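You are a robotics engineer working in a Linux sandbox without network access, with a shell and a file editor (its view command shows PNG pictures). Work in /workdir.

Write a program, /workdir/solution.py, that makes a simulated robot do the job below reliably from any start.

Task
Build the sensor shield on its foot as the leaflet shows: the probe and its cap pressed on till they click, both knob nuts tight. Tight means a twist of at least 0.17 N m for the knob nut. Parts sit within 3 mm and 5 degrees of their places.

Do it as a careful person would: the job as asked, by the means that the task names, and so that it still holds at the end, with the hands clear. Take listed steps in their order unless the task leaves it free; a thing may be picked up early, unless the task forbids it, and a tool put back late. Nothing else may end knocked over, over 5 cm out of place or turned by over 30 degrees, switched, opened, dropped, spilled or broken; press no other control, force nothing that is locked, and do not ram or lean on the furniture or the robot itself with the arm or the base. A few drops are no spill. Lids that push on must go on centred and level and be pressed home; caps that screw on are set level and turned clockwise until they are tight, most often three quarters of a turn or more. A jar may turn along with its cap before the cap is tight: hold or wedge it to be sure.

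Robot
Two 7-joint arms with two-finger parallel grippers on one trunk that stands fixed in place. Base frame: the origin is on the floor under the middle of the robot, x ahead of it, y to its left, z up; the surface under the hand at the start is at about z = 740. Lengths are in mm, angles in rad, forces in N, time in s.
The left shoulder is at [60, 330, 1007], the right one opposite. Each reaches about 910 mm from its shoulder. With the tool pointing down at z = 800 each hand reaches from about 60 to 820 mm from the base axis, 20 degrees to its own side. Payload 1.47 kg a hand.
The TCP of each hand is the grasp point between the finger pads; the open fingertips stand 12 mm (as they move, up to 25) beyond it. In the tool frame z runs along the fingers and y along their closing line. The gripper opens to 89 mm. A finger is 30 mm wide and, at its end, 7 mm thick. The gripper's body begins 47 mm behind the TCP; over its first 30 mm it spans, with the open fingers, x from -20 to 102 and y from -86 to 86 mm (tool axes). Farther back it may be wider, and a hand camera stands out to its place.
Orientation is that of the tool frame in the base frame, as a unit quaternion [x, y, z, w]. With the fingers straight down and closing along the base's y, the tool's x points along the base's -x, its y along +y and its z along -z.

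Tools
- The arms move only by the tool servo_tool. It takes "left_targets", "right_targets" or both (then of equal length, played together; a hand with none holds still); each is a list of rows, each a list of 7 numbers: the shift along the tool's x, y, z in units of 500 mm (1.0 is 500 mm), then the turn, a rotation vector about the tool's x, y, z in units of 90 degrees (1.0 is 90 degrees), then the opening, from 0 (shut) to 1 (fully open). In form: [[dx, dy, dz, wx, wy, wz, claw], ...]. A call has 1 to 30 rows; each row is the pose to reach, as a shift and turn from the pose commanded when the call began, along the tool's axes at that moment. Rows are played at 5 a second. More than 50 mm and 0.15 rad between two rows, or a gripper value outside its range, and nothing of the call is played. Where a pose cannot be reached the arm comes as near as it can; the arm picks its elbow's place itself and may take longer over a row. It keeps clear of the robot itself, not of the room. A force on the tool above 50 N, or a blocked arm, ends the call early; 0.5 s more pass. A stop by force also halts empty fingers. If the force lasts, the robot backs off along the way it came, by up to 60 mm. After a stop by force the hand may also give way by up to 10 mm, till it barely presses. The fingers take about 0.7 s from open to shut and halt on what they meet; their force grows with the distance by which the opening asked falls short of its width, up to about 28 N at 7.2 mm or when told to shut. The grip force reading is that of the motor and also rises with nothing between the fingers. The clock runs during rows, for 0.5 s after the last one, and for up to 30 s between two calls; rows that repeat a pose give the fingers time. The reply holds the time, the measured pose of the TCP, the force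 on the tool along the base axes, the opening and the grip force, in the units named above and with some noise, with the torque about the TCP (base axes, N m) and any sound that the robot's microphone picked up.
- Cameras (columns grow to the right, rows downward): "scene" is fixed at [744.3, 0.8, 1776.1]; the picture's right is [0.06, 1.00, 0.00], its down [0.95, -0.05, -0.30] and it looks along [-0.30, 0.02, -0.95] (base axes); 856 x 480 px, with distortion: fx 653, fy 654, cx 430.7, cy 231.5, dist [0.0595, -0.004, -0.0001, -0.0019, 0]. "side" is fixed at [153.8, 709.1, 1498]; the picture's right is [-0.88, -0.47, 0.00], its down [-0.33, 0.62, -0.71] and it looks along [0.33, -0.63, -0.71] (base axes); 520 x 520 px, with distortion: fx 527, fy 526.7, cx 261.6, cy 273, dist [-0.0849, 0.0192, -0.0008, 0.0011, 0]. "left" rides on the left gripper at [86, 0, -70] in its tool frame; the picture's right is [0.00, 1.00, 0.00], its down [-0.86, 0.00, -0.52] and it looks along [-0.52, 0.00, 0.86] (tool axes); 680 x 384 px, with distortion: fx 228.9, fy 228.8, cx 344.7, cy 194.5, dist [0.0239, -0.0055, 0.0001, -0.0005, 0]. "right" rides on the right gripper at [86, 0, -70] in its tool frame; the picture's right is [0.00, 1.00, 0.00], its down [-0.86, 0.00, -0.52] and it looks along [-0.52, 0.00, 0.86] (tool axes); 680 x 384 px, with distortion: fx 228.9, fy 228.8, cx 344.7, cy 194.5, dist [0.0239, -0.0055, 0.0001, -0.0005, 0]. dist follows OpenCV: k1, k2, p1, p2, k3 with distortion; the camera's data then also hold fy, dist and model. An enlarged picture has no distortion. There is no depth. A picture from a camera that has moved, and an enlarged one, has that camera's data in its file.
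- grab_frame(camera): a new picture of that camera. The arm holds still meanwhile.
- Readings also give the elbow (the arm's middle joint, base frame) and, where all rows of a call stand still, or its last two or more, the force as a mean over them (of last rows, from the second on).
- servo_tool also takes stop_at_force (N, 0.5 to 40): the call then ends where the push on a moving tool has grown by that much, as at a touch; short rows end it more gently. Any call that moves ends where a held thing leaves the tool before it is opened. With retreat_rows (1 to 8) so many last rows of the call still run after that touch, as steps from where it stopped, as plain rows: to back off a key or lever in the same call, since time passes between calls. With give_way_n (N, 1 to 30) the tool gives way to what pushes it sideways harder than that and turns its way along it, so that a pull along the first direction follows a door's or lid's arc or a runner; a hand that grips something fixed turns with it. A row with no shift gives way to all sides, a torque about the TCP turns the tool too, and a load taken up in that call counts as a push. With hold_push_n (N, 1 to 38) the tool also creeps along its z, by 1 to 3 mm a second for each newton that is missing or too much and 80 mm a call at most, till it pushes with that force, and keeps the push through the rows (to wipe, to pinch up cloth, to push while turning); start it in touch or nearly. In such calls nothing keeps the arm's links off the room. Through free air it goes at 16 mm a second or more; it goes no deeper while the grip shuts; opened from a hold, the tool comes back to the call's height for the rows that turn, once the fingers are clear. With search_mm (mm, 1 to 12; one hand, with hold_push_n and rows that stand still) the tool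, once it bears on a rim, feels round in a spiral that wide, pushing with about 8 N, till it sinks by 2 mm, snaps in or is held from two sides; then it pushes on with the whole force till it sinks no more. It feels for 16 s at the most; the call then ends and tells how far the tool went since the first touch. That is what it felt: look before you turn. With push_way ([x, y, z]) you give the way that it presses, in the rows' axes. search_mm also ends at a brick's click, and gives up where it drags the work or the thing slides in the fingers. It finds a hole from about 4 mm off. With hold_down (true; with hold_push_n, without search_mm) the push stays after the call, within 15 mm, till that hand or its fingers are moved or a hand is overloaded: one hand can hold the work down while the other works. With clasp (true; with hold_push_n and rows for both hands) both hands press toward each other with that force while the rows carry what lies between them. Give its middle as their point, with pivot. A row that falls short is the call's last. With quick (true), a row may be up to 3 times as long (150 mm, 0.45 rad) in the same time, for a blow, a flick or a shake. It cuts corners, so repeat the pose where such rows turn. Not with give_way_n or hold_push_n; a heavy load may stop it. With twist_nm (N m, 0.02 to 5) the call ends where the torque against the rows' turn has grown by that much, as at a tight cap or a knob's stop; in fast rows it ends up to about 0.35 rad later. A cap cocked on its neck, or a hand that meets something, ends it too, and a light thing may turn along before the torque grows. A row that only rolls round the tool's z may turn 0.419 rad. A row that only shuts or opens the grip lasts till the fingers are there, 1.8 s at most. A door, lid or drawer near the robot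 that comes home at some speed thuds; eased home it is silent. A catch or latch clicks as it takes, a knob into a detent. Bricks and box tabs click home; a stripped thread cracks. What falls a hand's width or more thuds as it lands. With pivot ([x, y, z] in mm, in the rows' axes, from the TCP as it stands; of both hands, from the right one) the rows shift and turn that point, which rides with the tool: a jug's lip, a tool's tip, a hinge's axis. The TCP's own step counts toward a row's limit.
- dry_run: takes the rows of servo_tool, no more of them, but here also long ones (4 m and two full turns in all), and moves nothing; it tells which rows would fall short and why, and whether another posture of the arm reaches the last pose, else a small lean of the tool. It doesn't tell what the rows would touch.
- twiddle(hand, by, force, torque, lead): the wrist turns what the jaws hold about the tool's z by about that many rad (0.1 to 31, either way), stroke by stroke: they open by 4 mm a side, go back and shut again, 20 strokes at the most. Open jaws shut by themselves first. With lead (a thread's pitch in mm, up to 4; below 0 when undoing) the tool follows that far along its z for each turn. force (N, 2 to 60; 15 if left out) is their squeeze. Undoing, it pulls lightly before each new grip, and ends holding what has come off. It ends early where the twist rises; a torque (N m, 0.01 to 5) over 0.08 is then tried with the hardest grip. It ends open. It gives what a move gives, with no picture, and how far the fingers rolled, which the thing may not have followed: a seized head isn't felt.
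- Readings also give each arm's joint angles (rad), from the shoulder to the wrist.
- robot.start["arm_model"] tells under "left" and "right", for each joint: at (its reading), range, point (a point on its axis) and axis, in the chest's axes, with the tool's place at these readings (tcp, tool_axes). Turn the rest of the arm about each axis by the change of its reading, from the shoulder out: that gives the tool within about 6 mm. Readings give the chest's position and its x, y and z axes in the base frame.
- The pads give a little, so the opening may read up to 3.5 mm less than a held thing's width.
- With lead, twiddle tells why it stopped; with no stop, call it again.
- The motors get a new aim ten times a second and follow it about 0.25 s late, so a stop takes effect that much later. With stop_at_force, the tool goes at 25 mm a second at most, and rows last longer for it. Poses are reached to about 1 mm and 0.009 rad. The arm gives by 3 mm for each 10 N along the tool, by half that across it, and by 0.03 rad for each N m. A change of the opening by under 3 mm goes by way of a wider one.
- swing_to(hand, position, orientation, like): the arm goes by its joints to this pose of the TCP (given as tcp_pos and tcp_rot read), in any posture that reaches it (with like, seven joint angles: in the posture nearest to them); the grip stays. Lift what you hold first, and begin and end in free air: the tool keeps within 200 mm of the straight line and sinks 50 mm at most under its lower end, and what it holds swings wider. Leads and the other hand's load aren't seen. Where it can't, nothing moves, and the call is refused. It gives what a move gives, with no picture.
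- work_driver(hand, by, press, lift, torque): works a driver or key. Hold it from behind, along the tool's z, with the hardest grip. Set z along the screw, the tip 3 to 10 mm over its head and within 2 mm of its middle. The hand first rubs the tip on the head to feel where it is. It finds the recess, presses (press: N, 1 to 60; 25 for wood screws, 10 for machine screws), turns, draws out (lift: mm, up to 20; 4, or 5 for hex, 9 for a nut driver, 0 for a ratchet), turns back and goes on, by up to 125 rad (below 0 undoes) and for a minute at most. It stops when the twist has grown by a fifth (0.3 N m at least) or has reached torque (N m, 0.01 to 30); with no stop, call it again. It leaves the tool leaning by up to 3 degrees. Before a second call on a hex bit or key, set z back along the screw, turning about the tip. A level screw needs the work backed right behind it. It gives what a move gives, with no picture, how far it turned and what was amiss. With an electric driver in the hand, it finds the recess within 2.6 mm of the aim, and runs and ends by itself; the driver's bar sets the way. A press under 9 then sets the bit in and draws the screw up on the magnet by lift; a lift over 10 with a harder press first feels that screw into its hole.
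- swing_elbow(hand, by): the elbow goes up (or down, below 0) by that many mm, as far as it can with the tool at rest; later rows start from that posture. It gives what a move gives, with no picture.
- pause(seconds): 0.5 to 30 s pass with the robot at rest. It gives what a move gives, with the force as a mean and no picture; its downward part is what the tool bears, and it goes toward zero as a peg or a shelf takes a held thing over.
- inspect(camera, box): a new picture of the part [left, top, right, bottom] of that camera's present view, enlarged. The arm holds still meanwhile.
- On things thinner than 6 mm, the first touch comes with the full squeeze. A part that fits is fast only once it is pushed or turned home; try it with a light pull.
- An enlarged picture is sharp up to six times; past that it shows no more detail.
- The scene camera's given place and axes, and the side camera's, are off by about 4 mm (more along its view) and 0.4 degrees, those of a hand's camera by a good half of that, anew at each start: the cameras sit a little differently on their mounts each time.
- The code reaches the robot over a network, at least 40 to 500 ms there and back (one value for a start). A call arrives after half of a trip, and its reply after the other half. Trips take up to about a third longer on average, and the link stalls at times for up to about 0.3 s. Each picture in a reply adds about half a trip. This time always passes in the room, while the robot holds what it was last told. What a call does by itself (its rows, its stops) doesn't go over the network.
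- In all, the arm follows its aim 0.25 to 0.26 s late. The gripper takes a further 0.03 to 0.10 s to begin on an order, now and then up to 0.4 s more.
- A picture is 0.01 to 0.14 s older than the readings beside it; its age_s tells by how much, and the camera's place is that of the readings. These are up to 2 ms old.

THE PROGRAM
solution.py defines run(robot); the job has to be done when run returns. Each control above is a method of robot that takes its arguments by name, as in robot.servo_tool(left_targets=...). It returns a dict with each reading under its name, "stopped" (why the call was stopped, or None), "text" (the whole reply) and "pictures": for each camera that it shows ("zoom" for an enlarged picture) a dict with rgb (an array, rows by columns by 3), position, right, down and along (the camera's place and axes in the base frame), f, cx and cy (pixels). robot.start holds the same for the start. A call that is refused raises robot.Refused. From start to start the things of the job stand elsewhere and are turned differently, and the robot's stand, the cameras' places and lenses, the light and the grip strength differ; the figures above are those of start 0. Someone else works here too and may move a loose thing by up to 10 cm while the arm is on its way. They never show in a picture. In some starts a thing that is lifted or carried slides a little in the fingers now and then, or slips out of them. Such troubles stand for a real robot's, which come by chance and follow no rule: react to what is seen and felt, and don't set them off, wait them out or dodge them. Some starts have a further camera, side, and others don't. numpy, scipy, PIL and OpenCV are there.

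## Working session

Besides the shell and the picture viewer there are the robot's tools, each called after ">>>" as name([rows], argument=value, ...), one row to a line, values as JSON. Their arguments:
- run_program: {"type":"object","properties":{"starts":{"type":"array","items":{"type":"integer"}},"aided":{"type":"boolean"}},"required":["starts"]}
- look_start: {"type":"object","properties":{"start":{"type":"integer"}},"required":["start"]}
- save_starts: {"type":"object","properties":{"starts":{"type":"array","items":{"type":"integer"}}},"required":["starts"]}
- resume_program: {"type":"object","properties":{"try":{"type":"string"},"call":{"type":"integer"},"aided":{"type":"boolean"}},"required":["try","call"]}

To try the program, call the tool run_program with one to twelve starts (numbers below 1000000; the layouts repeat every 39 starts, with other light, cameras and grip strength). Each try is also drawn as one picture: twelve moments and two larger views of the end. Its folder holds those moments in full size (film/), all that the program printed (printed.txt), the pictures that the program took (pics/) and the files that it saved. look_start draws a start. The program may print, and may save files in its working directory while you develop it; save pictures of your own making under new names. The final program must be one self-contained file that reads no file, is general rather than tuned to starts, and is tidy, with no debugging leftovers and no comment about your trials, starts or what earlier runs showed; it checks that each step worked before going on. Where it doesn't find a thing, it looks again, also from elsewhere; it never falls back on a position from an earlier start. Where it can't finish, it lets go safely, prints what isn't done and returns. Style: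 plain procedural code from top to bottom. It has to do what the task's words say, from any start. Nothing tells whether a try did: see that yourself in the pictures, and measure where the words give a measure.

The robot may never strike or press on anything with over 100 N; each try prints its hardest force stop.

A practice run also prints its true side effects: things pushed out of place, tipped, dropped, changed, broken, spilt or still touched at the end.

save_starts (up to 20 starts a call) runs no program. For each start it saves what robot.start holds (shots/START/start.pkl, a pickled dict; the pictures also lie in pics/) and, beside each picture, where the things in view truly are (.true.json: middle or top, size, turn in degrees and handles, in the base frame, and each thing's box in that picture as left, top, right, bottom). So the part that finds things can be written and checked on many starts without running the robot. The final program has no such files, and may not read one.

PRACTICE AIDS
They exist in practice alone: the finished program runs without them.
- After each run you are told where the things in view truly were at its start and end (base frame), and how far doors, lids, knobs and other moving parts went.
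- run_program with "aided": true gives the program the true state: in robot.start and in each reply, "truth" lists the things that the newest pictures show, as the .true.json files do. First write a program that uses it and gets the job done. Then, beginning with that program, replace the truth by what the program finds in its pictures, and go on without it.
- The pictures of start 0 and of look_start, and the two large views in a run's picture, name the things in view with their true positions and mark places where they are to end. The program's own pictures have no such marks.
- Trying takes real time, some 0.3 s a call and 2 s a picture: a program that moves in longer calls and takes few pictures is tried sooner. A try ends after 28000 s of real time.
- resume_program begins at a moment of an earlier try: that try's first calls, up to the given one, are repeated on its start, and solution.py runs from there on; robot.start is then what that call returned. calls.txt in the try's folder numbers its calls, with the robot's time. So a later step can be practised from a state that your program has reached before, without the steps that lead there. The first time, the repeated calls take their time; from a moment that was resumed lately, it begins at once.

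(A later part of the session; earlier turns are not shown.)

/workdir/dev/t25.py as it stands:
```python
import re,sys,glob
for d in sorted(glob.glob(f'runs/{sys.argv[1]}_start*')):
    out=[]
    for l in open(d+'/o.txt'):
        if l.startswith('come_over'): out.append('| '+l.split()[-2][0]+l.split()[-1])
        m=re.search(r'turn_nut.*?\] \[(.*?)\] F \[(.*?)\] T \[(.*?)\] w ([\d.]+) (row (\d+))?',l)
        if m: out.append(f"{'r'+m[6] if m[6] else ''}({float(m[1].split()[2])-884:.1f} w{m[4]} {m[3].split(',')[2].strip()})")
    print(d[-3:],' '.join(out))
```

```bash
cd /workdir; python dev/t25.py 029 | sed -E 's/(\| [lr]-[12] ){4}$//' | cut -c1-420; cat > dev/t28.py <<'EOF'
import re,glob,numpy as np,cv2
runs=sorted(glob.glob('runs/029_start*'));W,H=330,150
im=np.full((H*6,W*8//2*1,3),255,np.uint8)
im=np.full((H*6,W*4,3),255,np.uint8)
for k,d in enumerate(runs):
    C=[l for l in open(d+'/o.txt') if l.startswith('CURVE')]
    for j,l in enumerate(C):
        P=np.array([[float(x) for x in m] for m in re.findall(r'(-?[\d.]+):(-?[\d.]+)/w([\d.]+)/z(-?[\d.]+)/F(-?\d+)',l)])
        back=' -1 push' in l;x0=(k%2*2+back)*W;y0=k//2*H
        cv2.rectangle(im,(x0,y0),(x0+W,y0+H),(0,0,0))
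        for t in (0,.17,.3): cv2.line(im,(x0,int(y0+H-25-t*250)),(x0+W,int(y0+H-25-t*250)),(200,200,200))
        col=(0,0,255) if l.split()[2]=='-2' else (255,0,0)
        pts=np.c_[x0+10+abs(P[:,0])*260,y0+H-25-P[:,1]*(-250 if back else 250)].astype(np.int32);cv2.polylines(im,[pts],False,col,2)
        pts=np.c_[x0+10+abs(P[:,0])*260,y0+H-2-(P[:,2]-20.7)*12].astype(np.int32);cv2.polylines(im,[pts],False,col,1)
        cv2.putText(im,f"{d[-3:]} {'undo' if back else 'fwd'} {l.split()[1]} g{l.split()[7]}",(x0+4,y0+13),0,.45,(0,0,0))
cv2.imwrite('m.png',im)
EOF
python dev/t28.py; grep CURVE runs/029_start121/o.txt | cut -c1-620
```

```text
120 | r-1 r25(7.4 w21.1 -0.11) (7.2 w21.6 0.22) | r-2 r20(7.4 w21.2 -0.19) (7.1 w21.5 0.28) | r-1 r16(6.3 w21.2 -0.1) (6.0 w21.5 0.34) | r-2 r11(7.7 w21.2 -0.2) (7.5 w21.6 0.32) | l-2 | l-1 | l-1 | l-2
121 | r-1 r21(1.2 w22.1 -0.19) (1.1 w22.1 0.09) | r-1 r15(3.0 w21.1 0.02) (1.7 w21.8 0.02) | r-1 r23(1.1 w21.1 -0.05) (1.0 w21.1 0.07) | r-2 (1.5 w21.3 0.19) | r-2 r15(4.0 w21.1 -0.13) (2.1 w22.5 0.1) | r-2 r16(2.7 w21.1 -0.09) (1.3 w22.0 0.09) | r-2 r18(1.6 w21.6 -0.05) (0.9 w21.6 0.1) | r-1 r14(4.2 w21.7 0.1) (1.8 w22.3 0.16) | r-1 r14(3.7 w21.7 0.06) (1.7 w22.3 0.13) | r-1 r20(1.7 w22.7 -0.19) (1.7 w22.7 0.24) | r
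125 | r-1 r21(4.6 w21.3 -0.08) (3.7 w22.0 0.18) | r-1 r11(6.3 w21.2 0.01) (5.0 w22.7 0.12) | r-1 r12(6.6 w21.6 0.06) (4.6 w22.2 0.18) | r-2 r25(3.3 w21.7 0.0) (2.4 w22.1 0.2) | r-2 r15(5.2 w21.6 -0.03) (3.7 w22.6 0.19) | r-2 r16(4.5 w21.2 -0.04) (3.4 w22.7 0.21) | r-1 r12(6.0 w21.1 0.04) (4.2 w22.4 0.13) | r-1 r13(6.1 w21.6 0.04) (4.4 w22.2 0.13) | r-1 r13(6.3 w21.3 -0.07) (4.6 w22.4 0.16) | r-2 r17(3.0 w21.6 0.12) (
127 | r-1 r23(5.3 w21.3 -0.17) (5.1 w21.5 0.29) | r-2 r25(5.3 w21.3 -0.07) (5.1 w21.5 0.26) | r-1 r14(5.9 w21.2 -0.25) (5.5 w21.2 0.29) | r-2 r15(6.4 w21.4 -0.21) (6.1 w21.7 0.22) | l-2 | l-1 | l-1 | l-2
128 | r-1 r25(5.1 w21.0 -0.01) (4.9 w21.5 0.21) | r-2 r25(4.8 w21.2 -0.11) (4.5 w21.7 0.24) | r-1 r17(4.4 w21.3 -0.17) (4.2 w21.8 0.3) | r-2 r15(5.7 w21.2 -0.13) (5.5 w21.7 0.27) | l-2 | l-1 | l-1 | l-2
129 | r-1 r22(8.0 w21.4 -0.13) (7.9 w21.4 0.27) | r-2 r17(7.4 w22.5 -0.05) (6.3 w23.1 0.19) | r-2 r16(6.2 w21.3 -0.16) (6.1 w22.0 0.37) | r-1 r13(8.1 w21.2 -0.14) (7.8 w22.1 0.28) | r-2 r19(4.9 w21.2 -0.16) (4.7 w21.9 0.3) | l-2 | l-1 | l-1 | l-2
130 | r-1 r17(8.1 w21.1 -0.06) (8.0 w21.4 0.28) | r-2 r18(8.0 w21.8 -0.04) (7.9 w21.8 0.26) | r-1 r9(8.3 w21.6 -0.19) (8.0 w21.4 0.24) | r-2 r9(7.4 w21.7 0.06) (6.3 w22.8 0.25) | l-2 | l-1 | l-1 | l-2
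131 | r-1 r21(7.3 w21.3 -0.13) (7.2 w21.5 0.28) | r-2 r23(7.6 w21.0 -0.08) (7.4 w21.7 0.23) | r-1 r12(7.7 w21.1 -0.17) (7.4 w21.5 0.34) | r-2 r14(7.3 w21.0 -0.25) (7.1 w21.6 0.29) | l-2 | l-1 | l-1 | l-2
132 | r-1 r24(6.7 w20.9 -0.16) (6.5 w20.9 0.31) | r-2 r19(7.6 w20.9 -0.12) (7.5 w21.7 0.27) | r-1 r16(7.2 w21.2 -0.3) (7.1 w21.6 0.36) | r-2 r9(7.7 w21.4 -0.17) (7.5 w21.7 0.37) | l-2 | l-1 | l-1 | l-2
133 | r-1 (5.8 w21.3 0.21) | r-1 r15(6.9 w21.7 -0.1) (6.8 w21.6 0.31) | r-2 r24(6.8 w21.0 -0.13) (6.6 w21.0 0.14) | r-2 r13(7.9 w21.2 -0.18) (7.7 w21.6 0.25) | r-1 r18(5.5 w21.1 -0.12) (5.3 w22.1 0.35) | r-2 r15(6.8 w21.4 -0.19) (6.9 w21.6 0.36) | l-2 | l-1 | l-1 | l-2
134 | r-1 r20(9.3 w21.7 -0.05) (9.1 w21.7 0.27) | r-2 (5.1 w21.2 0.19) | r-2 r15(7.4 w21.3 -0.15) (7.2 w21.5 0.27) | r-1 r11(8.1 w20.9 -0.16) (7.8 w21.8 0.28) | r-2 r18(5.3 w21.2 -0.17) (5.0 w21.4 0.34) | l-2 | l-1 | l-1 | l-2
141 | r-1 r20(8.3 w21.6 -0.07) (8.1 w21.6 0.33) | r-2 r21(7.3 w21.5 -0.05) (7.1 w21.5 0.41) | r-1 r11(9.3 w21.2 -0.16) (8.4 w21.8 0.25) | r-2 r11(7.2 w21.2 -0.11) (6.8 w21.9 0.19) | r-2 r14(6.9 w21.5 -0.15) (6.0 w22.6 0.22) | l-2 | l-1 | l-1 | l-2
CURVE left -2 1 push 8 grip 21.1 v139 -0.00:-0.01/w22.7/z8.8/F0 -0.00:-0.01/w22.7/z8.8/F9 0.07:0.04/w22.7/z8.3/F7 0.13:0.05/w22.7/z7.1/F6 0.19:0.05/w22.6/z6.7/F6 0.26:0.00/w22.6/z6.4/F5 0.32:0.00/w22.2/z5.9/F8 0.38:0.05/w21.7/z5.9/F8 0.44:0.29/w20.9/z5.7/F8 0.50:0.27/w22.1/z5.4/F7 0.57:0.28/w22.4/z4.7/F8 0.63:0.22/w22.4/z4.4/F8 0.69:0.19/w22.5/z3.8/F6 0.75:0.15/w22.5/z3.4/F8 0.82:0.10/w22.5/z3.0/F6 0.88:0.02/w22.5/z2.5/F7
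CURVE left -1 -1 push 12 grip 20.8 v145 -0.00:0.02/w22.8/z9.5/F1 -0.00:0.08/w22.8/z9.0/F12 -0.07:0.06/w22.5/z7.5/F11 -0.13:0.08/w22.0/z6.9/F10 -0.19:0.11/w21.6/z6.0/F10 -0.25:-0.20/w21.1/z5.6/F11 -0.31:-0.13/w21.6/z4.8/F9 -0.38:-0.14/w21.8/z3.8/F9 -0.44:-0.05/w22.5/z3.1/F10 -0.50:-0.07/w22.7/z2.1/F7 -0.56:-0.07/w22.7/z1.4/F10 -0.62:-0.24/w22.7/z0.8/F10 -0.69:-0.27/w22.7/z0.8/F11 -0.75:-0.29/w22.7/z0.8/F12 -0.81:-0.27/w22.7/z0.8/F11 -0.87:-0.27/w22.7/z0.9/F12 -0.94:-0.22/w22.7/z0.9/F12 -1.01:-0.12/w22.7/z0.9/F13 -1.07:-0.12/w22.7/z0.9/F12 -1.13:-0.12/w22.7/z0.9/F10
CURVE left -1 1 push 12 grip 20.9 v151 -0.00:0.03/w21.9/z9.0/F0 -0.00:0.08/w21.2/z8.9/F12 0.05:0.20/w22.1/z8.3/F12 0.12:0.18/w22.6/z7.3/F9 0.19:0.15/w22.6/z6.5/F10 0.25:0.11/w22.7/z5.4/F11 0.32:0.14/w22.7/z4.5/F10 0.38:0.05/w22.7/z3.5/F10 0.44:0.05/w22.7/z2.8/F9 0.51:0.00/w22.7/z1.8/F11 0.57:-0.10/w22.3/z1.0/F11 0.62:0.37/w22.3/z1.1/F12 0.68:0.43/w22.3/z1.1/F11 0.74:0.35/w22.3/z1.0/F12 0.81:0.37/w22.3/z1.0/F12 0.87:0.37/w22.3/z0.9/F13 0.94:0.33/w22.3/z0.9/F11 1.01:0.14/w22.3/z0.8/F12 1.07:0.14/w22.3/z0.8/F12 1.13:0.16/w22.3/z0.9/F12
CURVE left -2 -1 push 12 grip 20.7 v156 -0.00:0.03/w22.8/z8.3/F1 0.00:-0.03/w22.8/z8.0/F11 -0.06:-0.02/w22.8/z7.0/F11 -0.12:-0.03/w22.8/z5.7/F9 -0.19:-0.01/w22.4/z5.2/F9 -0.25:0.07/w22.1/z4.2/F10 -0.32:0.12/w21.8/z3.5/F10 -0.37:-0.06/w21.4/z3.0/F10 -0.43:-0.23/w21.5/z2.6/F10 -0.50:-0.18/w22.0/z2.0/F12 -0.56:-0.06/w22.2/z1.2/F11 -0.61:-0.24/w22.2/z1.0/F10 -0.68:-0.27/w22.2/z1.0/F12 -0.75:-0.25/w22.2/z1.0/F12 -0.81:-0.24/w22.2/z1.0/F11 -0.88:-0.06/w22.2/z1.0/F12
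```

View /workdir/m.png

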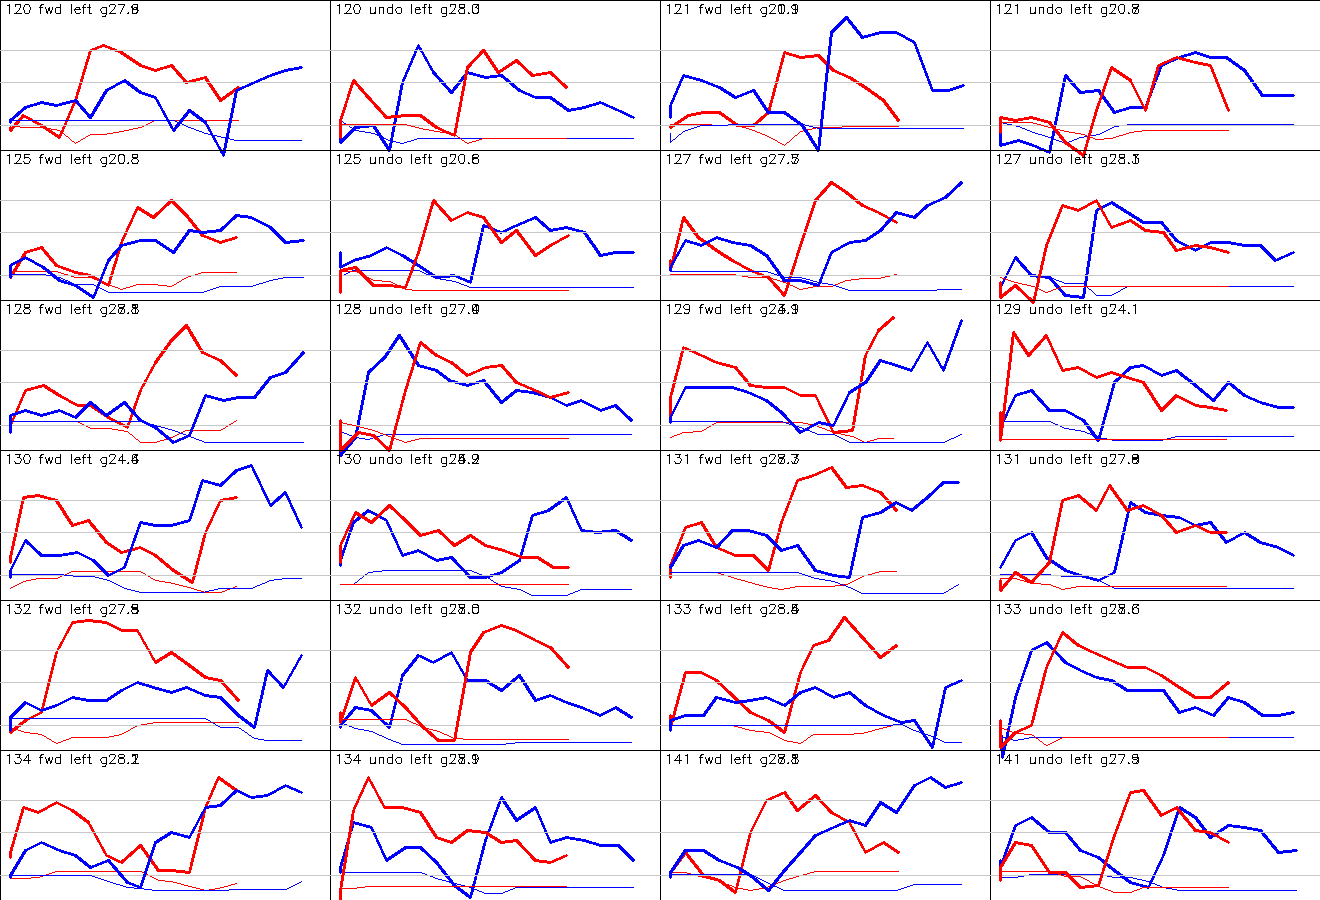

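```bash
cd /workdir; wc -l dev/p[1-5]_*.py; awk 'length>140{print FILENAME": "FNR": "length}' dev/p[1-5]_*.py; cat dev/mk.sh
```

```text
  266 dev/p1_base.py
  472 dev/p2_see.py
  325 dev/p3_map.py
  302 dev/p4_plan.py
  676 dev/p5_work.py
 2041 total
dev/p4_plan.py: 93: 151
dev/p5_work.py: 223: 141
#!/bin/bash
cd /workdir; cat dev/p[0-9]_*.py dev/dbg.py "$@" > solution.py; python -c "import solution"
```

```bash
cd /workdir; cat dev/p5_work.py
```

```text
# ---------------------------------------------------------------- keeping track of the loose parts

KIT = {"probe": 1, "cap": 1, "spacer": 10, "ring": 4, "roof": 1, "nut": 2}


def in_plain_view(view, part, heights):
    """Whether neither the picture's edge, nor the fingers, nor a taller thing hides some of a part."""
    points = outline(part, view["position"])[0]
    line = np.linspace(middle(part), view["position"], 80)
    line = line[np.linalg.norm((line - middle(part))[:, :2], axis=1) > radius(part["kind"]) + length(part["kind"]) / 2 + 4]
    return bool(in_sight(view, points).mean() > 0.95 and past_fingers(view, points).mean() > 0.75
                and (line[:, 2] > heights[cells(line)]).all())


def update_parts(view):
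    """Bring the list of loose parts up to date with what a view shows."""
    heights = height_map()[0]
    plain, hidden, glimpsed = [], [], []
    for part in loose_parts(view):
        (plain if in_plain_view(view, part, heights) else glimpsed).append(part)
    for part in world["parts"]:
        if in_plain_view(view, part, heights):
            plain.append(refitted(view, part))
        else:
            hidden.append(part)
    plain = ranked(part for part in plain if part["rating"] > 0.15)
    world["parts"] = distinct(strays() + plain + hidden + [part for part in glimpsed if part["rating"] > 0.3])


def forget(part):
    world["parts"] = [other for other in world["parts"] if not overlap(other, part)]


def tally(kind):
    return sum(part["kind"] == kind and part["rating"] > 0.2 for part in world["parts"] + world["built"][1:])


def missing(kind):
    return tally(kind) < KIT[kind]


def search_for(kind, hand, point):
    """Look round a point for a part that is not where it was, then over the whole table."""
    for view in overview_and_details(hand, point):
        update_parts(view)
    if missing(kind):
        take_stock(survey(overview_and_details))


def holders(point):
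    """The large parts that something may have fallen on, the nearest to a point first."""
    parts = [tower_top()] + [part for part in world["parts"] if part["kind"] in LARGE and not part.get("stray")]
    return sorted(parts, key=lambda part: np.linalg.norm((part["base"] - point)[:2]))


def unexplained(view):
    """A view with those edges blanked out that the large parts, the rods and what is on the foot account for."""
    known = np.zeros(view["rgb"].shape[:2], np.uint8)
    for part in holders(view["position"]):
        seen = fit(view, part, level_moves(1.5))
        points, along = outline(seen, view["position"])
        strokes = np.clip(project(view, points[:, None] + along[:, None] * [[-3.3], [3.3]]), -3000, 3000).round().astype(np.int32)
        if seen["score"] > 0.3:
            cv2.polylines(known, strokes, False, 1, int(np.clip(2.2 / pixel_size(view, middle(part)), 3, 20)))
    for part in world["built"] + [dict(rod, kind="stem") for rod in world["rods"]]:
        if part["kind"] not in LARGE and rim_points(part)[:, 2].max() > tower_top()["base"][2] + 16:
            known[silhouette(view, part, 0.8)] = 1
    return dict(view, picture=dict(view["picture"], edges={0: edge_field(view, 0) * (known == 0)[..., None]}))


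def stray_guesses(view, holder, kind):
    """Rough readings of a part that has fallen on or against a large one, the likeliest first."""
    if kind in LARGE:
        top = MAT_Z + ROD_TOP if holder is tower_top() else holder["base"][2] + 20
        levels, leans, stride, search = np.arange(MAT_Z, top, 16), (0, 15, 30, 45), 45, (100, 0.0, 4.0, 6)
    else:
        levels, leans, stride, search = [holder["base"][2] + 15], (0, 25, 55, 90, 180), 30, (62, 0.0, 1.5, 4)
    guesses = [scan(view, tipped(kind, holder["base"] * [1, 1, 0] + level * UP, yaw, lean), *search)
               for level in levels for lean in leans for yaw in range(0, 360 if lean % 180 else 1, stride)]
    return sorted(guesses, key=lambda guess: -guess["score"])


def stray_readings(hand, view, holder, kind):
    """Readings of whatever may be a part of one kind on or against a large one."""
    if kind in LARGE:
        view = unexplained(view)
        return [tilted(view, guess) for guess in stray_guesses(view, holder, kind)[:4]]
    view = look_at(hand, middle(holder), 70)
    spots = [at_height(view, pixel, holder["base"][2] + 25)
             for pixel in blobs(view, "dark" if kind == "nut" else COLOURS[kind], (0, 6), (17, 21), 0.42)]
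    spots = [spot for spot in spots if kind != "spacer" and np.linalg.norm(spot - holder["base"]) < 75][:3]
    spots += [bulk(guess) for guess in distinct(stray_guesses(unexplained(view), holder, kind))[:3]]
    views = [look_at(hand, spot, 40) for spot in spots]
    return [small_part(view, project(view, spot), kind, holder) for view, spot in zip(views, spots)]


def search_strays(goal, point):
    """Look for a missing part on each large one, from two sides; one that has slid down the rods to its goal counts as built."""
    known = np.array([bulk(part) for part in world["parts"] + world["built"] if part.get("rating", 1.0) > 0.3])
    for shift, holder in itertools.product((-35, 45), holders(point)):
        hand = "right" if holder["base"][1] < 0 else "left"
        readings = stray_readings(hand, overview(hand, holder["base"] + shift * heading(60)), holder, goal["kind"])
        readings = [part for part in readings if part["rating"] > 0.22 and np.linalg.norm(known - bulk(part), axis=1).min() > 8]
        if readings:
            part = max(readings, key=lambda reading: reading["rating"])
            if goal["how"] == "thread" and on_end(part) and np.linalg.norm(middle(part) - middle(goal)) < 5:
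                world["built"].append(goal)
            else:
                world["parts"] = distinct([part] + world["parts"])
            return


def look_closely(move):
    """Look at a move's part from close by; gives the part as it shows there, or None."""
    hand, part = move["hand"], move["part"]
    make_way_for(hand)
    try:
        travel(hand, move["lookout"], move["axes"])
    except Trouble as trouble:
        print(f"Choosing another way to the {part['kind']}: {trouble}.")
        world["failed"].append((move["place"], move["axes"]))
        return None
    view = look_at(hand, bulk(part), radius(part["kind"]) + 35)
    holder = holders(bulk(part))[0] if part.get("stray") else None
    readings = [refitted(view, part)] + [other for other in find_parts(view) if overlap(other, part) and not holder]
    if part["kind"] not in LARGE:
        readings.append(small_part(view, project(view, bulk(part)), part["kind"], holder))
    elif holder or max(reading["rating"] for reading in readings) < 0.4:
        readings.append(tilted(view, readings[0]))
    seen = max(readings, key=lambda reading: reading["rating"] * (1.3 if reading["kind"] == part["kind"] else 1.0))
    update_parts(view)
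    forget(part)
    if seen["rating"] > 0.16:
        forget(seen)
        world["parts"].append(seen)
        if seen["kind"] == part["kind"]:
            return seen
    world["failed"].append((move["place"], move["axes"]))
    return None


def line_up(goals):
    """Choose the next move, and look at its part until the picture bears the choice out."""
    kind, move, surveys = goals[0]["kind"], None, 0
    for _ in range(12):
        urgent = [part for part in strays() if sum(np.linalg.norm(place - bulk(part)) < 45 for place, _ in world["failed"]) < 4]
        for parts in (urgent, world["parts"]):
            move = move or next_move([part for part in parts if part["kind"] == kind], goals)
        if move is None:
            if surveys == 2:
                break
            surveys += 1
            take_stock(survey(overview_and_details))
            continue
        last, part = move, look_closely(move)
        move = part and best_move(part, last["goals"], last["total"] + 3)
        if part is None and missing(last["part"]["kind"]):
            search_for(last["part"]["kind"], last["hand"], middle(last["part"]))
        if move and move["hand"] == last["hand"] and np.linalg.norm(turn_between(move["axes"], last["axes"])) < 0.6:
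            return move
    if missing(kind):
        search_strays(goals[0], goals[0]["base"])
    raise Trouble(f"no {kind} is found that a hand can take")


# ---------------------------------------------------------------- keeping track of the foot

def rod_marks():
    """What shows where each rod is: its tip, or the nut on it."""
    return [next((part for part in world["built"] if part["kind"] == "nut" and overlap(part, rod)), rod) for rod in world["rods"]]


def carried(part, old, new, angle):
    """A part after a level move that takes one point to another and turns by an angle about it."""
    spin = turn(np.radians(angle) * UP)
    return dict(part, base=old + (new - old) * [1, 1, 0] + spin @ (part["base"] - old), axes=spin @ part["axes"])


def shift_foot(old, new, angle):
    """Note that the foot has moved, with all that is on it or on its way there."""
    for name in ("built", "rods"):
        world[name] = [carried(part, old, new, angle) for part in world[name]]
    for arm in (world[hand] for hand in HANDS):
        if arm["goal"] and arm["goal"]["how"] != "rest":
            arm["goal"] = carried(arm["goal"], old, new, angle)


def follow_rods(view, reach):
    """Note where the foot stands, if a view shows both its rods near where they were."""
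    seen = [scan(view, mark, reach, 0.025) for mark in rod_marks()]
    old, new = (np.array([mark["base"] for mark in marks]) for marks in (rod_marks(), seen))
    if min(mark["score"] for mark in seen) < 0.18 or abs(np.linalg.norm((new[0] - new[1])[:2]) - 2 * ROD_SPAN) > 1.0:
        return False
    shift_foot(old.mean(0), new.mean(0), (bearing(new[0] - new[1]) - bearing(old[0] - old[1]) + 180) % 360 - 180)
    return True


def find_tower(hand):
    """Find the foot anew from well above, by the uppermost large part on it and by the rods."""
    steps = np.mgrid[-120:121:3, -120:121:3].reshape(2, -1).T
    moves = np.column_stack([steps, np.zeros((len(steps), 4))])
    for shift in (0, -110, 110):
        top = tower_top()
        view = overview(hand, top["base"] + [0, shift, 0])
        values, shares, _ = evidence(view, top, moves, 5)
        places = distinct([moved(top, move) for move in moves[np.argsort(-(values @ shares))[:200]]])[:3]
        guesses = [(fit(view, place, level_moves(3))["base"], angle) for place in places for angle in range(-90, 90, 4)]
        base, angle = max(guesses, key=lambda guess: sum(
            fit(view, carried(mark, top["base"], *guess), level_moves(2), 2)["score"] for mark in rod_marks()))
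        shift_foot(top["base"], base, angle)
        if follow_rods(view, 3):
            return
        shift_foot(base, top["base"], -angle)
    raise Trouble("the rods are not in sight")


def shows_rods(hand, place, axes):
    """Whether the camera would see both rods well, past the fingers and what they hold."""
    view, held = view_from(hand, place, axes), world[hand]["held"]
    points = np.vstack([middle(mark) + (radius(mark["kind"]) + 6) * np.vstack([np.eye(3), -np.eye(3)]) for mark in rod_marks()])
    if held and silhouette(view, in_room(held, place, axes))[tuple(np.clip(project(view, points), 0, [679, 383]).astype(int).T[::-1])].any():
        return False
    return bool(in_sight(view, points).all() and past_fingers(view, points).all() and unit(view["position"] - points)[:, 2].min() > 0.6)


def rod_lookouts(hand, place, axes):
    """Free poses near a given one from which the camera sees both rods, the nearest first."""
    heights, points = height_map()[1], riding_points(hand)
    for distance, rise, angle in itertools.product((0, 35, 70, 105, 135), (0, 40), range(0, 360, 45)):
        spot = place + distance * heading(angle) + rise * UP
        if ((distance or not angle) and shows_rods(hand, spot, axes) and headroom(heights, points, spot, axes) > 15
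                and posture(hand, spot, axes) is not None):
            yield spot, axes


def look_at_rods(hand, poses):
    """Whether a look from near one of some poses, or else from over the foot, shows the rods near where they were."""
    over = world["built"][0]["base"] + (ROD_TOP + 75) * UP
    poses = poses + [(over, attitude(bearing(over - shoulder(hand)) + yaw)) for yaw in (0, 70, -70)]
    lookouts = (lookout for pose in poses for lookout in itertools.islice(rod_lookouts(hand, *pose), 0, 4, 3))
    for place, axes in itertools.islice(lookouts, 3):
        travel(hand, place, axes)
        if follow_rods(look_at(hand, [middle(mark) for mark in rod_marks()], 18), 5):
            return True
    return False


def check_foot(hand, place, axes):
    """See where the foot now stands, from near a pose over it."""
    if not look_at_rods(hand, [(place, axes)]):
        find_tower(hand)
        if not look_at_rods(hand, []):
            raise Trouble("the rods do not show from close by")


# ---------------------------------------------------------------- taking a part

def glide(hand, place, axes, width=None):
    """A short straight move, raised where something is in the way, with the fingers going to a width."""
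    heights, points = height_map()[1], np.vstack([riding_points(hand), hand_points(round(width or opening(hand)))])
    start, start_axes = tool(hand)
    spin = turn_between(start_axes, axes)
    if np.linalg.norm(spin) > 0.7 or np.linalg.norm((place - start)[:2]) > 170 or not within_reach(hand, place, axes):
        travel(hand, place, axes)
    else:
        way = [(start + share * (place - start), turn(share * spin) @ start_axes) for share in np.linspace(0, 1, 20)]
        rise = 5 - min(headroom(heights, points, *pose) for pose in way)
        if rise > 0:
            travel(hand, place, axes)
    if slide(hand, place, axes, width, rest=2)["stopped"]:
        raise Trouble(f"the {hand} hand was stopped on its way")


def holds(hand):
    held = world[hand]["held"]
    return held is not None and -3.5 < opening(hand) - grip_width(held) < 1.5


def seen_in_hand(view, held, spread):
    """How a view shows the held part; spread says how far it may have shifted along each of the base's axes."""
    part, side = in_room(held, *view["tool"]), view["tool"][1][:, 1]
    across = np.cross(side, unit(middle(part) - view["position"]))
    shifts = [np.r_[2.5 * max(spread) * across, 0, 0, 0], np.r_[0.8 * side, 0, 0, 0]]
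    seen = fit(view, part, shifts, pull=0.2)
    tipped = fit(view, seen, shifts + [np.r_[0, 0, 0, 0.35 * side]], pull=0.2)
    if tipped["score"] > 1.15 * seen["score"] + 0.03:
        seen = tipped
    if seen["kind"] in LARGE:
        seen = turned_to_holes(view, seen)
    ray, shift = unit(middle(seen) - view["position"]) / spread, (middle(seen) - middle(part)) / spread
    return in_tool(moved(seen, np.r_[-(shift @ ray) / (ray @ ray) * ray * spread, 0, 0, 0]), *view["tool"])


def roll_out(hand, part):
    """Sweep the fingertips over a lying part that they cannot get hold of, to roll it towards more room."""
< truncated lines 298-322 >
...ew or part.get("stray") else {})["stopped"]:
        world[hand]["held"] = None
    if not holds(hand):
        if move["pinch"] and not on_end(part) and not by_the_ends(held):
            roll_out(hand, part)
        raise Trouble(f"the {part['kind']} is not between the fingers")
    if askew and move["goal"]["how"] != "rest":
        raise Trouble(f"the {part['kind']} sits askew between the fingers")


# ---------------------------------------------------------------- putting a part

# Where to aim in turn, in mm along and across the pads, when a part does not go on.
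TRIES = ((0, 0), (0, 0), (1.3, 0), (-1.3, 0), (0, 1.3), (0, -1.3), (2.6, 0), (-2.6, 0))


def held_part(hand):
    return in_room(world[hand]["held"], *tool(hand))


def height_over(hand):
    """How far the held part is above its goal."""
    return float(middle(held_part(hand))[2] - middle(world[hand]["goal"])[2])


def over_goal(hand, height):
    place, axes = tool_pose(world[hand]["held"], world[hand]["goal"])
    return place + height * UP, axes


def lower(hand, height, force, step=1.5):
    """Bring the held part down to a height over its goal, in short rows, so that a touch ends the move gently."""
    return nudge(hand, (height - height_over(hand)) * UP, stop_at_force=force, step=step)


def check_grip(hand):
    if not holds(hand):
        raise Trouble(f"the {world[hand]['held']['kind']} has left the fingers")


def take_aim(hand, offset=np.zeros(3)):
    """See how the part sits in the fingers, and bring it to just over where its goal begins to guide it."""
    arm = world[hand]
    check_grip(hand)
    view = look_at(hand, outline(held_part(hand), view_from(hand, *tool(hand))["position"])[0], 8)
    arm["held"] = seen_in_hand(view, arm["held"], np.array([0.4, 0.4, 3.0]))
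    place, axes = over_goal(hand, arm["goal"]["entry"] + 3)
    lenient = dict(arm["goal"], **{"may fall": arm["goal"]["may fall"] + 2})
    if not within_reach(hand, place, axes) or not way_to_put(arm["held"], lenient, height_map()):
        raise Trouble(f"the {arm['held']['kind']} has shifted too far in the fingers")
    slide(hand, place + offset, axes, stop_at_force=5)
    settle(hand, place + offset, axes, 0.35)


def peck(hand, height, depth, force):
    """Lower the held part over a rod, towards a height; where it bears on the tip, lift it and try a little to one side."""
    arm = world[hand]
    side = tool(hand)[1][:, 1]
    for ahead, aside in TRIES:
        take_aim(hand, ahead * np.cross(side, UP) + aside * side)
        lower(hand, height, force)
        for _ in range(4):
            if not -depth <= height_over(hand) - arm["goal"]["entry"] < -1.5 or yielding(hand, -1.0) > 5:
                break
        check_grip(hand)
        excess = height_over(hand) - arm["goal"]["entry"]
        if excess < -depth:
            return
        ray = middle(held_part(hand)) - view_from(hand, *tool(hand))["position"]
        arm["held"] = in_tool(moved(held_part(hand), np.r_[-ray / ray[2] * (excess - np.clip(excess, -3, 0.5)), 0, 0, 0]), *tool(hand))
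        nudge(hand, 22 * UP)
        check_foot(hand, *tool(hand))
        glide(hand, *over_goal(hand, arm["goal"]["entry"] + 12))
    raise Trouble(f"the {arm['held']['kind']} does not go over the rod")


def yielding(hand, rise):
    """Move the tool up or down a little, and give way to what pushes it sideways; gives the upward force on it."""
    for shift in (rise, 0.0, 0.0, 0.0):
        force = np.array(world[hand + "_wrist_force"]) * [1, 1, 0]
        if shift or np.linalg.norm(force) > 2.0:
            nudge(hand, 0.3 * (force - np.clip(force, -0.4, 0.4)) + shift * UP, rest=2)
    return world[hand + "_wrist_force"][2]


def push_home(hand, clicks):
    """Push straight down till so many catches have clicked, then ease off without pulling; tells whether they hold."""
    force = world[hand + "_wrist_force"][2]
    for _ in range(28):
        if force < (3 if world["clicks"] >= clicks else 20):
            force = yielding(hand, -1.0)
    for _ in range(16):
        if force > 5:
            force = yielding(hand, 1.2)
    return world["clicks"] >= clicks


def feel_down(hand):
    """Let the held part find its way down to its seat under a light push; tells whether it got near."""
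    for _ in range(3):
        if height_over(hand) > 3.5:
            lower(hand, 2, 4, 1.0)
    if height_over(hand) > 3.5 and world["clicks"] < 1:
        slide(hand, rest=4, hold_push_n=12, search_mm=3, push_way=(-tool(hand)[1][2]).tolist())
    for _ in range(8):
        if height_over(hand) > 3.5 and yielding(hand, -1.2) > 7:
            break
    check_grip(hand)
    return height_over(hand) < 5


def press_on(hand):
    """Press the held part on till it clicks."""
    arm, clicks = world[hand], len(world["built"])
    side = tool(hand)[1][:, 1]
    for ahead, aside in TRIES[:6]:
        take_aim(hand, ahead * np.cross(side, UP) + aside * side)
        if feel_down(hand) and (push_home(hand, clicks) or push_home(hand, clicks)):
            return
        lower(hand, ROD_TOP + MAT_Z + 20 - arm["goal"]["base"][2], 25)
        check_foot(hand, *tool(hand))
        glide(hand, *over_goal(hand, arm["goal"]["entry"] + 12))
    raise Trouble(f"the {arm['held']['kind']} does not click home")


def thread_on(hand):
    """Lower the held part over the rods as far as the hand has room."""
    arm = world[hand]

    def lowest():
        way = way_to_put(arm["held"], dict(arm["goal"], **{"may fall": np.inf}), height_map())
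        return way["put place"][2] - over_goal(hand, 0)[0][2] if way else arm["goal"]["may fall"]

    peck(hand, max(lowest(), arm["goal"]["entry"] - 11), 7, 10)
    for _ in range(3):
        if height_over(hand) > lowest() + 1.5:
            lower(hand, lowest(), 8, 4.0)
    if height_over(hand) > arm["goal"]["may fall"] + 4:
        raise Trouble(f"the {arm['held']['kind']} sticks on the rod")


def twiddle(hand, angle):
    """Turn a nut on its rod, stroke by stroke; gives how far the fingers rolled, and what stopped them."""
    reply = call("twiddle", hand=hand, by=angle, force=15.0, torque=0.07 if angle > 0 else 0.4, lead=float(np.sign(angle)))
    world[hand]["aim"] = reading(hand)
    world[hand]["claw"] = 0.0 if holds(hand) else opening(hand) / FULL_OPENING
    return reply.get("fingers rolled", 0.0), reply["stopped"] or ""


def run_down(hand):
    """Spin a nut down its rod; tells whether it came to bear after about as many turns as the free thread has."""
    rolled = 0.0
    for _ in range(6):
        more, stop = twiddle(hand, 22.0)
        rolled += more
        if "twist" in stop and rolled > 30:
            return True
        if "nothing" in stop or rolled > 65:
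            break
    return False


def screw_on(hand):
    """Set the held nut on its rod and run it down to the roof; one that binds or does not take comes off again."""
    peck(hand, world[hand]["goal"]["entry"] - 7, 3.0, 7)
    if not run_down(hand):
        for _ in range(6):
            if "nothing" in twiddle(hand, -22.0)[1] or holds(hand):
                raise Trouble("the nut does not run down")
        run_down(hand)


def set_down(hand):
    check_grip(hand)
    lower(hand, -6, 3)


def let_go(hand):
    """Open the fingers a little and go straight up, clear of everything."""
    arm = world[hand]
    width = (grip_width(arm["held"]) if arm["held"] else opening(hand)) + RELEASE
    slide(hand, width=max(width, opening(hand)), rest=1)
    arm["held"] = arm["goal"] = None
    nudge(hand, UP * max(20.0, 25 - headroom(height_map()[1], hand_points(round(width)), *tool(hand))), step=30)


def shows_in_place(hand, goal):
    view = look_at(hand, middle(goal), radius(goal["kind"]) + 20)
    seen = fit(view, goal, level_moves(2) + [[0, 0, 2.5, 0, 0, 0]])
    apart = np.linalg.norm(project(view, middle(seen)) - project(view, middle(goal))) * pixel_size(view, middle(goal))
    return seen["score"] > 0.25 and apart < 2.5


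def sits_right(hand, goal):
    """Whether a picture, from here or else from further up, shows a part in its place."""
    if shows_in_place(hand, goal):
        return True
    slide(hand, width=FULL_OPENING)
    check_foot(hand, *tool(hand))
    return shows_in_place(hand, world["built"][-1])


def put(hand, goal):
    arm = world[hand]
    arm["goal"] = goal
    if goal["how"] == "rest":
        travel(hand, *over_goal(hand, 15))
    else:
        check_foot(hand, *over_goal(hand, max(goal["entry"], MAT_Z + ROD_TOP - goal["base"][2]) + 20))
        glide(hand, *over_goal(hand, goal["entry"] + 12))
    {"press": press_on, "thread": thread_on, "screw": screw_on, "rest": set_down}[goal["how"]](hand)
    goal = arm["goal"]
    world["parts" if goal["how"] == "rest" else "built"].append(goal.get("end", goal))
    let_go(hand)
    if goal["how"] != "rest" and not sits_right(hand, goal):
        goal, count = world["built"].pop(), len(world["built"])
        take_stock(survey(overview_and_details))
        if missing(goal["kind"]) and goal["how"] != "press":
            search_strays(goal, goal["base"])
        if missing(goal["kind"]):
            world["built"].append(goal)
            world["unseen"].append(goal["kind"])
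        if len(world["built"]) == count:
            raise Trouble(f"the {goal['kind']} has fallen off")


def rest_for(hand):
    """Poses on free spots in which the hand can set down what it holds, the best first."""
    part, maps = held_part(hand), height_map()
    ways = [way_to_put(world[hand]["held"], goal, maps) for spot in free_spots(part)
            for stand in (1, 0, -1) for goal in rests(part["kind"], spot, stand)]
    ways = sorted(filter(None, ways), key=lambda way: way["put cost"])
    return (way["goal"] for way in ways if posture(hand, way["put place"], way["put axes"]) is not None)


def free_hand(hand):
    """Set down what a hand still holds, on a free spot or else where it is, and lift the hand clear."""
    if holds(hand):
        nudge(hand, UP * max(0.0, MAT_Z + ROD_TOP + 15 - bottom(held_part(hand))), step=20)
        for goal in itertools.islice(rest_for(hand), 0, 9, 3):
            try:
                return put(hand, goal)
            except Trouble as trouble:
                print(f"Setting the {goal['kind']} down another way: {trouble}.")
            if not holds(hand):
                break
    if holds(hand):
        nudge(hand, UP * (TABLE_Z - bottom(held_part(hand))), stop_at_force=4, step=15)
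    if not world[hand]["parked"]:
        let_go(hand)


def do_step(index):
    """Bring one part to its place, by way of a free spot if need be."""
    for _ in range(8):
        if len(world["built"]) > index + 1:
            return
        name, goals = steps(world["built"][0])[index]
        move = line_up(goals)
        try:
            pick_up(move)
            put(move["hand"], move["goal"])
        except Trouble as trouble:
            print(f"Trying {name} again: {trouble}.")
            world["failed"].append((move["place"], move["axes"]))
            if holds(move["hand"]):
                world["failed"].append((move["put place"], move["put axes"]))
            where = tool(move["hand"])[0]
            free_hand(move["hand"])
            search_for(move["part"]["kind"], move["hand"], where)
            if missing(goals[0]["kind"]):
                search_strays(steps(world["built"][0])[index][1][0], where)
    if len(world["built"]) <= index + 1:
        raise Trouble(f"{name} does not get to its place")


# ---------------------------------------------------------------- going over what is built

def come_over(index, height, width):
    """Bring a hand, fingers down and across the rods' line, to a height over a part on the foot; gives the hand."""
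    place, yaw = world["built"][index]["base"] + height * UP, bearing(world["built"][0]["axes"][:, 0])
    for hand, skew, half in itertools.product(sorted(HANDS, key=lambda hand: world[hand]["parked"]), (0, 30, -30), (0, 180)):
        poses = [(place + rise * UP, attitude(yaw + skew + half - spin)) for rise, spin in ((30, 0), (-25, 0), (-25, 80))]
        if all(posture(hand, *pose) is not None for pose in poses):
            make_way_for(hand)
            check_foot(hand, *poses[0])
            place = world["built"][index]["base"] + height * UP
            glide(hand, place, poses[0][1], width)
            settle(hand, place, poses[0][1], 0.5)
            return hand
    raise Trouble(f"no hand reaches the {world['built'][index]['kind']}")


def turn_nut(hand, angle, **options):
    """Turn the held nut clockwise, pushing down so that the foot stays put; gives the reply."""
    rows = [[0, 0, 0, 0, 0, row * 0.04, 0] for row in [0] * 7 + list(range(1, int(angle / (0.04 * np.pi / 2)) + 1))]
    reply = call("servo_tool", **{hand + "_targets": rows}, hold_push_n=12, **options)
    world[hand]["aim"] = reading(hand)
    return reply


def tighten(index):
    """Turn a nut that is run down till the wrist feels more than the twist asked for, and then a little more.
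    Where the pads creep, so that the twist does not last, it has to be felt three times."""
    felt = 0
    for twist in (0.26, 0.26, 0.26, 0.26, 0.24, 0.22, 0.21, 0.2):
        hand = come_over(index, GRIPS["nut"][3] + fingertip(GRIPS["nut"][2]) + 22, GRIPS["nut"][2] + 10)
        nudge(hand, -20 * UP, stop_at_force=5)
        world[hand]["held"] = in_tool(world["built"][index], *tool(hand))
        try:
            slide(hand, width=0)
            check_grip(hand)
            if "torque" in (turn_nut(hand, 1.15, twist_nm=twist)["stopped"] or ""):
                felt += 1
                if turn_nut(hand, 0.2)[hand + "_torque"][2] > 0.2 or felt == 3:
                    return
        finally:
            let_go(hand)
    if not felt:
        raise Trouble("a nut does not come tight")


def with_retries(action, *arguments):
    for _ in range(2):
        try:
            return action(*arguments)
        except Trouble as trouble:
            print(f"Trying again: {trouble}.")
    return action(*arguments)


def run(robot):
    begin(robot)
    undone = [name for name, _ in steps(standing("foot", np.zeros(3)))] + ["the tightening of the nuts"]
    try:
        with_retries(get_bearings)
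        for index in range(len(undone) - 1):
            with_retries(do_step, index)
            undone.pop(0)
        for index in (-1, -2, -1, -2):
            with_retries(tighten, index)
        undone.pop(0)
    except Trouble as trouble:
        print(f"Stopped: {trouble}.")
    try:
        for hand in HANDS:
            free_hand(hand)
            park(hand)
    except Trouble as trouble:
        print(f"While clearing the hands: {trouble}.")
    if world["clicks"] < 2:
        undone.append("the clicks of the probe and its cap")
    for kind in world["unseen"]:
        print(f"A {kind} was put on, but no picture showed it in its place.")
    print("Not done: " + ", ".join(undone) + "." if undone else "The sensor shield is built.")
```

```bash
cd /workdir; sed -n 88,96p dev/p4_plan.py; sed -n 220,225p dev/p5_work.py; sed -n 296,324p dev/p5_work.py; sed -n 1,60p dev/p1_base.py
```

```text
def grasp(part, maps, yaw, tilt, offset, spare):
    """The tool's pose for one way to take a part, as low as is wanted and there is room for; or None.
    Where the pads cannot get down to the part's middle, it is a pinch, for which they go down till they touch."""
    axes = attitude(yaw, tilt)
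    if on_end(part) and part["kind"] not in LARGE:
        part = moved(part, np.r_[0, 0, 0, np.radians(yaw + 180 * (tilt >= 0) - bearing(part["axes"][:, 0])) * part["axes"][2, 2] * part["axes"][:, 2]])
    loose = in_tool(part, np.zeros(3), axes)
    width = grip_width(loose)
    spare += 14 * np.linalg.norm(squared_up(loose)["axes"][:, 2] - loose["axes"][:, 2])
    """Whether the camera would see both rods well, past the fingers and what they hold."""
    view, held = view_from(hand, place, axes), world[hand]["held"]
    points = np.vstack([middle(mark) + (radius(mark["kind"]) + 6) * np.vstack([np.eye(3), -np.eye(3)]) for mark in rod_marks()])
    if held and silhouette(view, in_room(held, place, axes))[tuple(np.clip(project(view, points), 0, [679, 383]).astype(int).T[::-1])].any():
        return False
    return bool(in_sight(view, points).all() and past_fingers(view, points).all() and unit(view["position"] - points)[:, 2].min() > 0.6)
def roll_out(hand, part):
    """Sweep the fingertips over a lying part that they cannot get hold of, to roll it towards more room."""
    way = way_out(part)
    nudge(hand, 12 * UP, width=15, rest=3)
    if not nudge(hand, -25 * way, stop_at_force=5)["stopped"]:
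        nudge(hand, -14.5 * UP, stop_at_force=3, step=2)
        nudge(hand, 75 * way, stop_at_force=12, step=4)


def pick_up(move):
    hand, part, place, axes = move["hand"], move["part"], move["place"], move["axes"]
    points = np.vstack([hand_points(round(opening(hand))), hand_points(round(move["width"]))])
    over = place + UP * max(0.0, 7 - headroom(height_map()[1], points, place, axes))
    glide(hand, over, axes, move["width"])
    settle(hand, over, axes, 0.7)
    if not nudge(hand, place - over, stop_at_force=4, step=2 if move["pinch"] else 45)["stopped"]:
        settle(hand, place, axes, 1.0)
    if tool(hand)[0][2] > place[2] + 2.5 + move["pinch"]:
        raise Trouble(f"the fingers met something on their way to the {part['kind']}")
    slide(hand, width=0)
    view = look_at(hand, outline(part, tool(hand)[0] + axes @ CAMERA_PLACE)[0], 6)
    forget(part)
    held = world[hand]["held"] = seen_in_hand(view, squared_up(in_tool(part, *tool(hand))), np.array([1.2, 1.2, 0.2]))
    askew = not holds(hand) and 0.45 * grip_width(held) < opening(hand) < move["width"] - 1
    if askew:
        held["felt width"] = opening(hand) + 0.5
    if holds(hand) and nudge(hand, 20 * UP, **{"stop_at_force": 12} if askew or part.get("stray") else {})["stopped"]:
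        world[hand]["held"] = None
    if not holds(hand):
"""Builds the sensor shield on its foot.

The hand cameras are calibrated on the foot's rods, and the parts are found by matching their outlines to the pictures.
Each part is looked at from close by, taken, seen in the fingers and put in its place, by way of a free spot if it lies
badly: the probe and its cap till they click, spacers, rings and roof over the rods, then the nuts, which are run down
and tightened against the wrist's torque reading. Lengths are in mm, in the base frame.
"""
import functools
import itertools

import cv2
import numpy as np
from scipy import ndimage
from scipy.optimize import least_squares
from scipy.spatial.transform import Rotation

HANDS = ("left", "right")
UP = np.array([0.0, 0.0, 1.0])
TOOL_DOWN = np.diag([-1.0, 1.0, -1.0])
CAMERA_PLACE = np.array([86.0, 0.0, -70.0])
CAMERA_AXES = np.array([[0.0, -0.8558, -0.5173], [1.0, 0.0, 0.0], [0.0, -0.5173, 0.8558]])
FULL_OPENING = 89.0
TABLE_Z = 740.0
MAT_Z = 751.0

world = {}


class Trouble(Exception):
    """A step did not go as it should."""


# ---------------------------------------------------------------- geometry

def unit(v):
    return v / np.linalg.norm(v, axis=-1, keepdims=True)


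def heading(degrees):
    return np.array([np.cos(np.radians(degrees)), np.sin(np.radians(degrees)), 0.0])


def bearing(v):
    return float(np.degrees(np.arctan2(v[1], v[0])))


def turn(rotation_vector):
    return Rotation.from_rotvec(rotation_vector).as_matrix()


def turn_between(a, b):
    """Rotation vector, in the base frame, that takes the axes a to the axes b."""
    return Rotation.from_matrix(b @ a.T).as_rotvec()


def attitude(yaw, tilt=0.0):
    """Tool axes: fingers down, camera facing along yaw; a positive tilt raises the camera's side."""
    return Rotation.from_euler("ZY", [yaw, tilt], degrees=True).as_matrix() @ TOOL_DOWN
```

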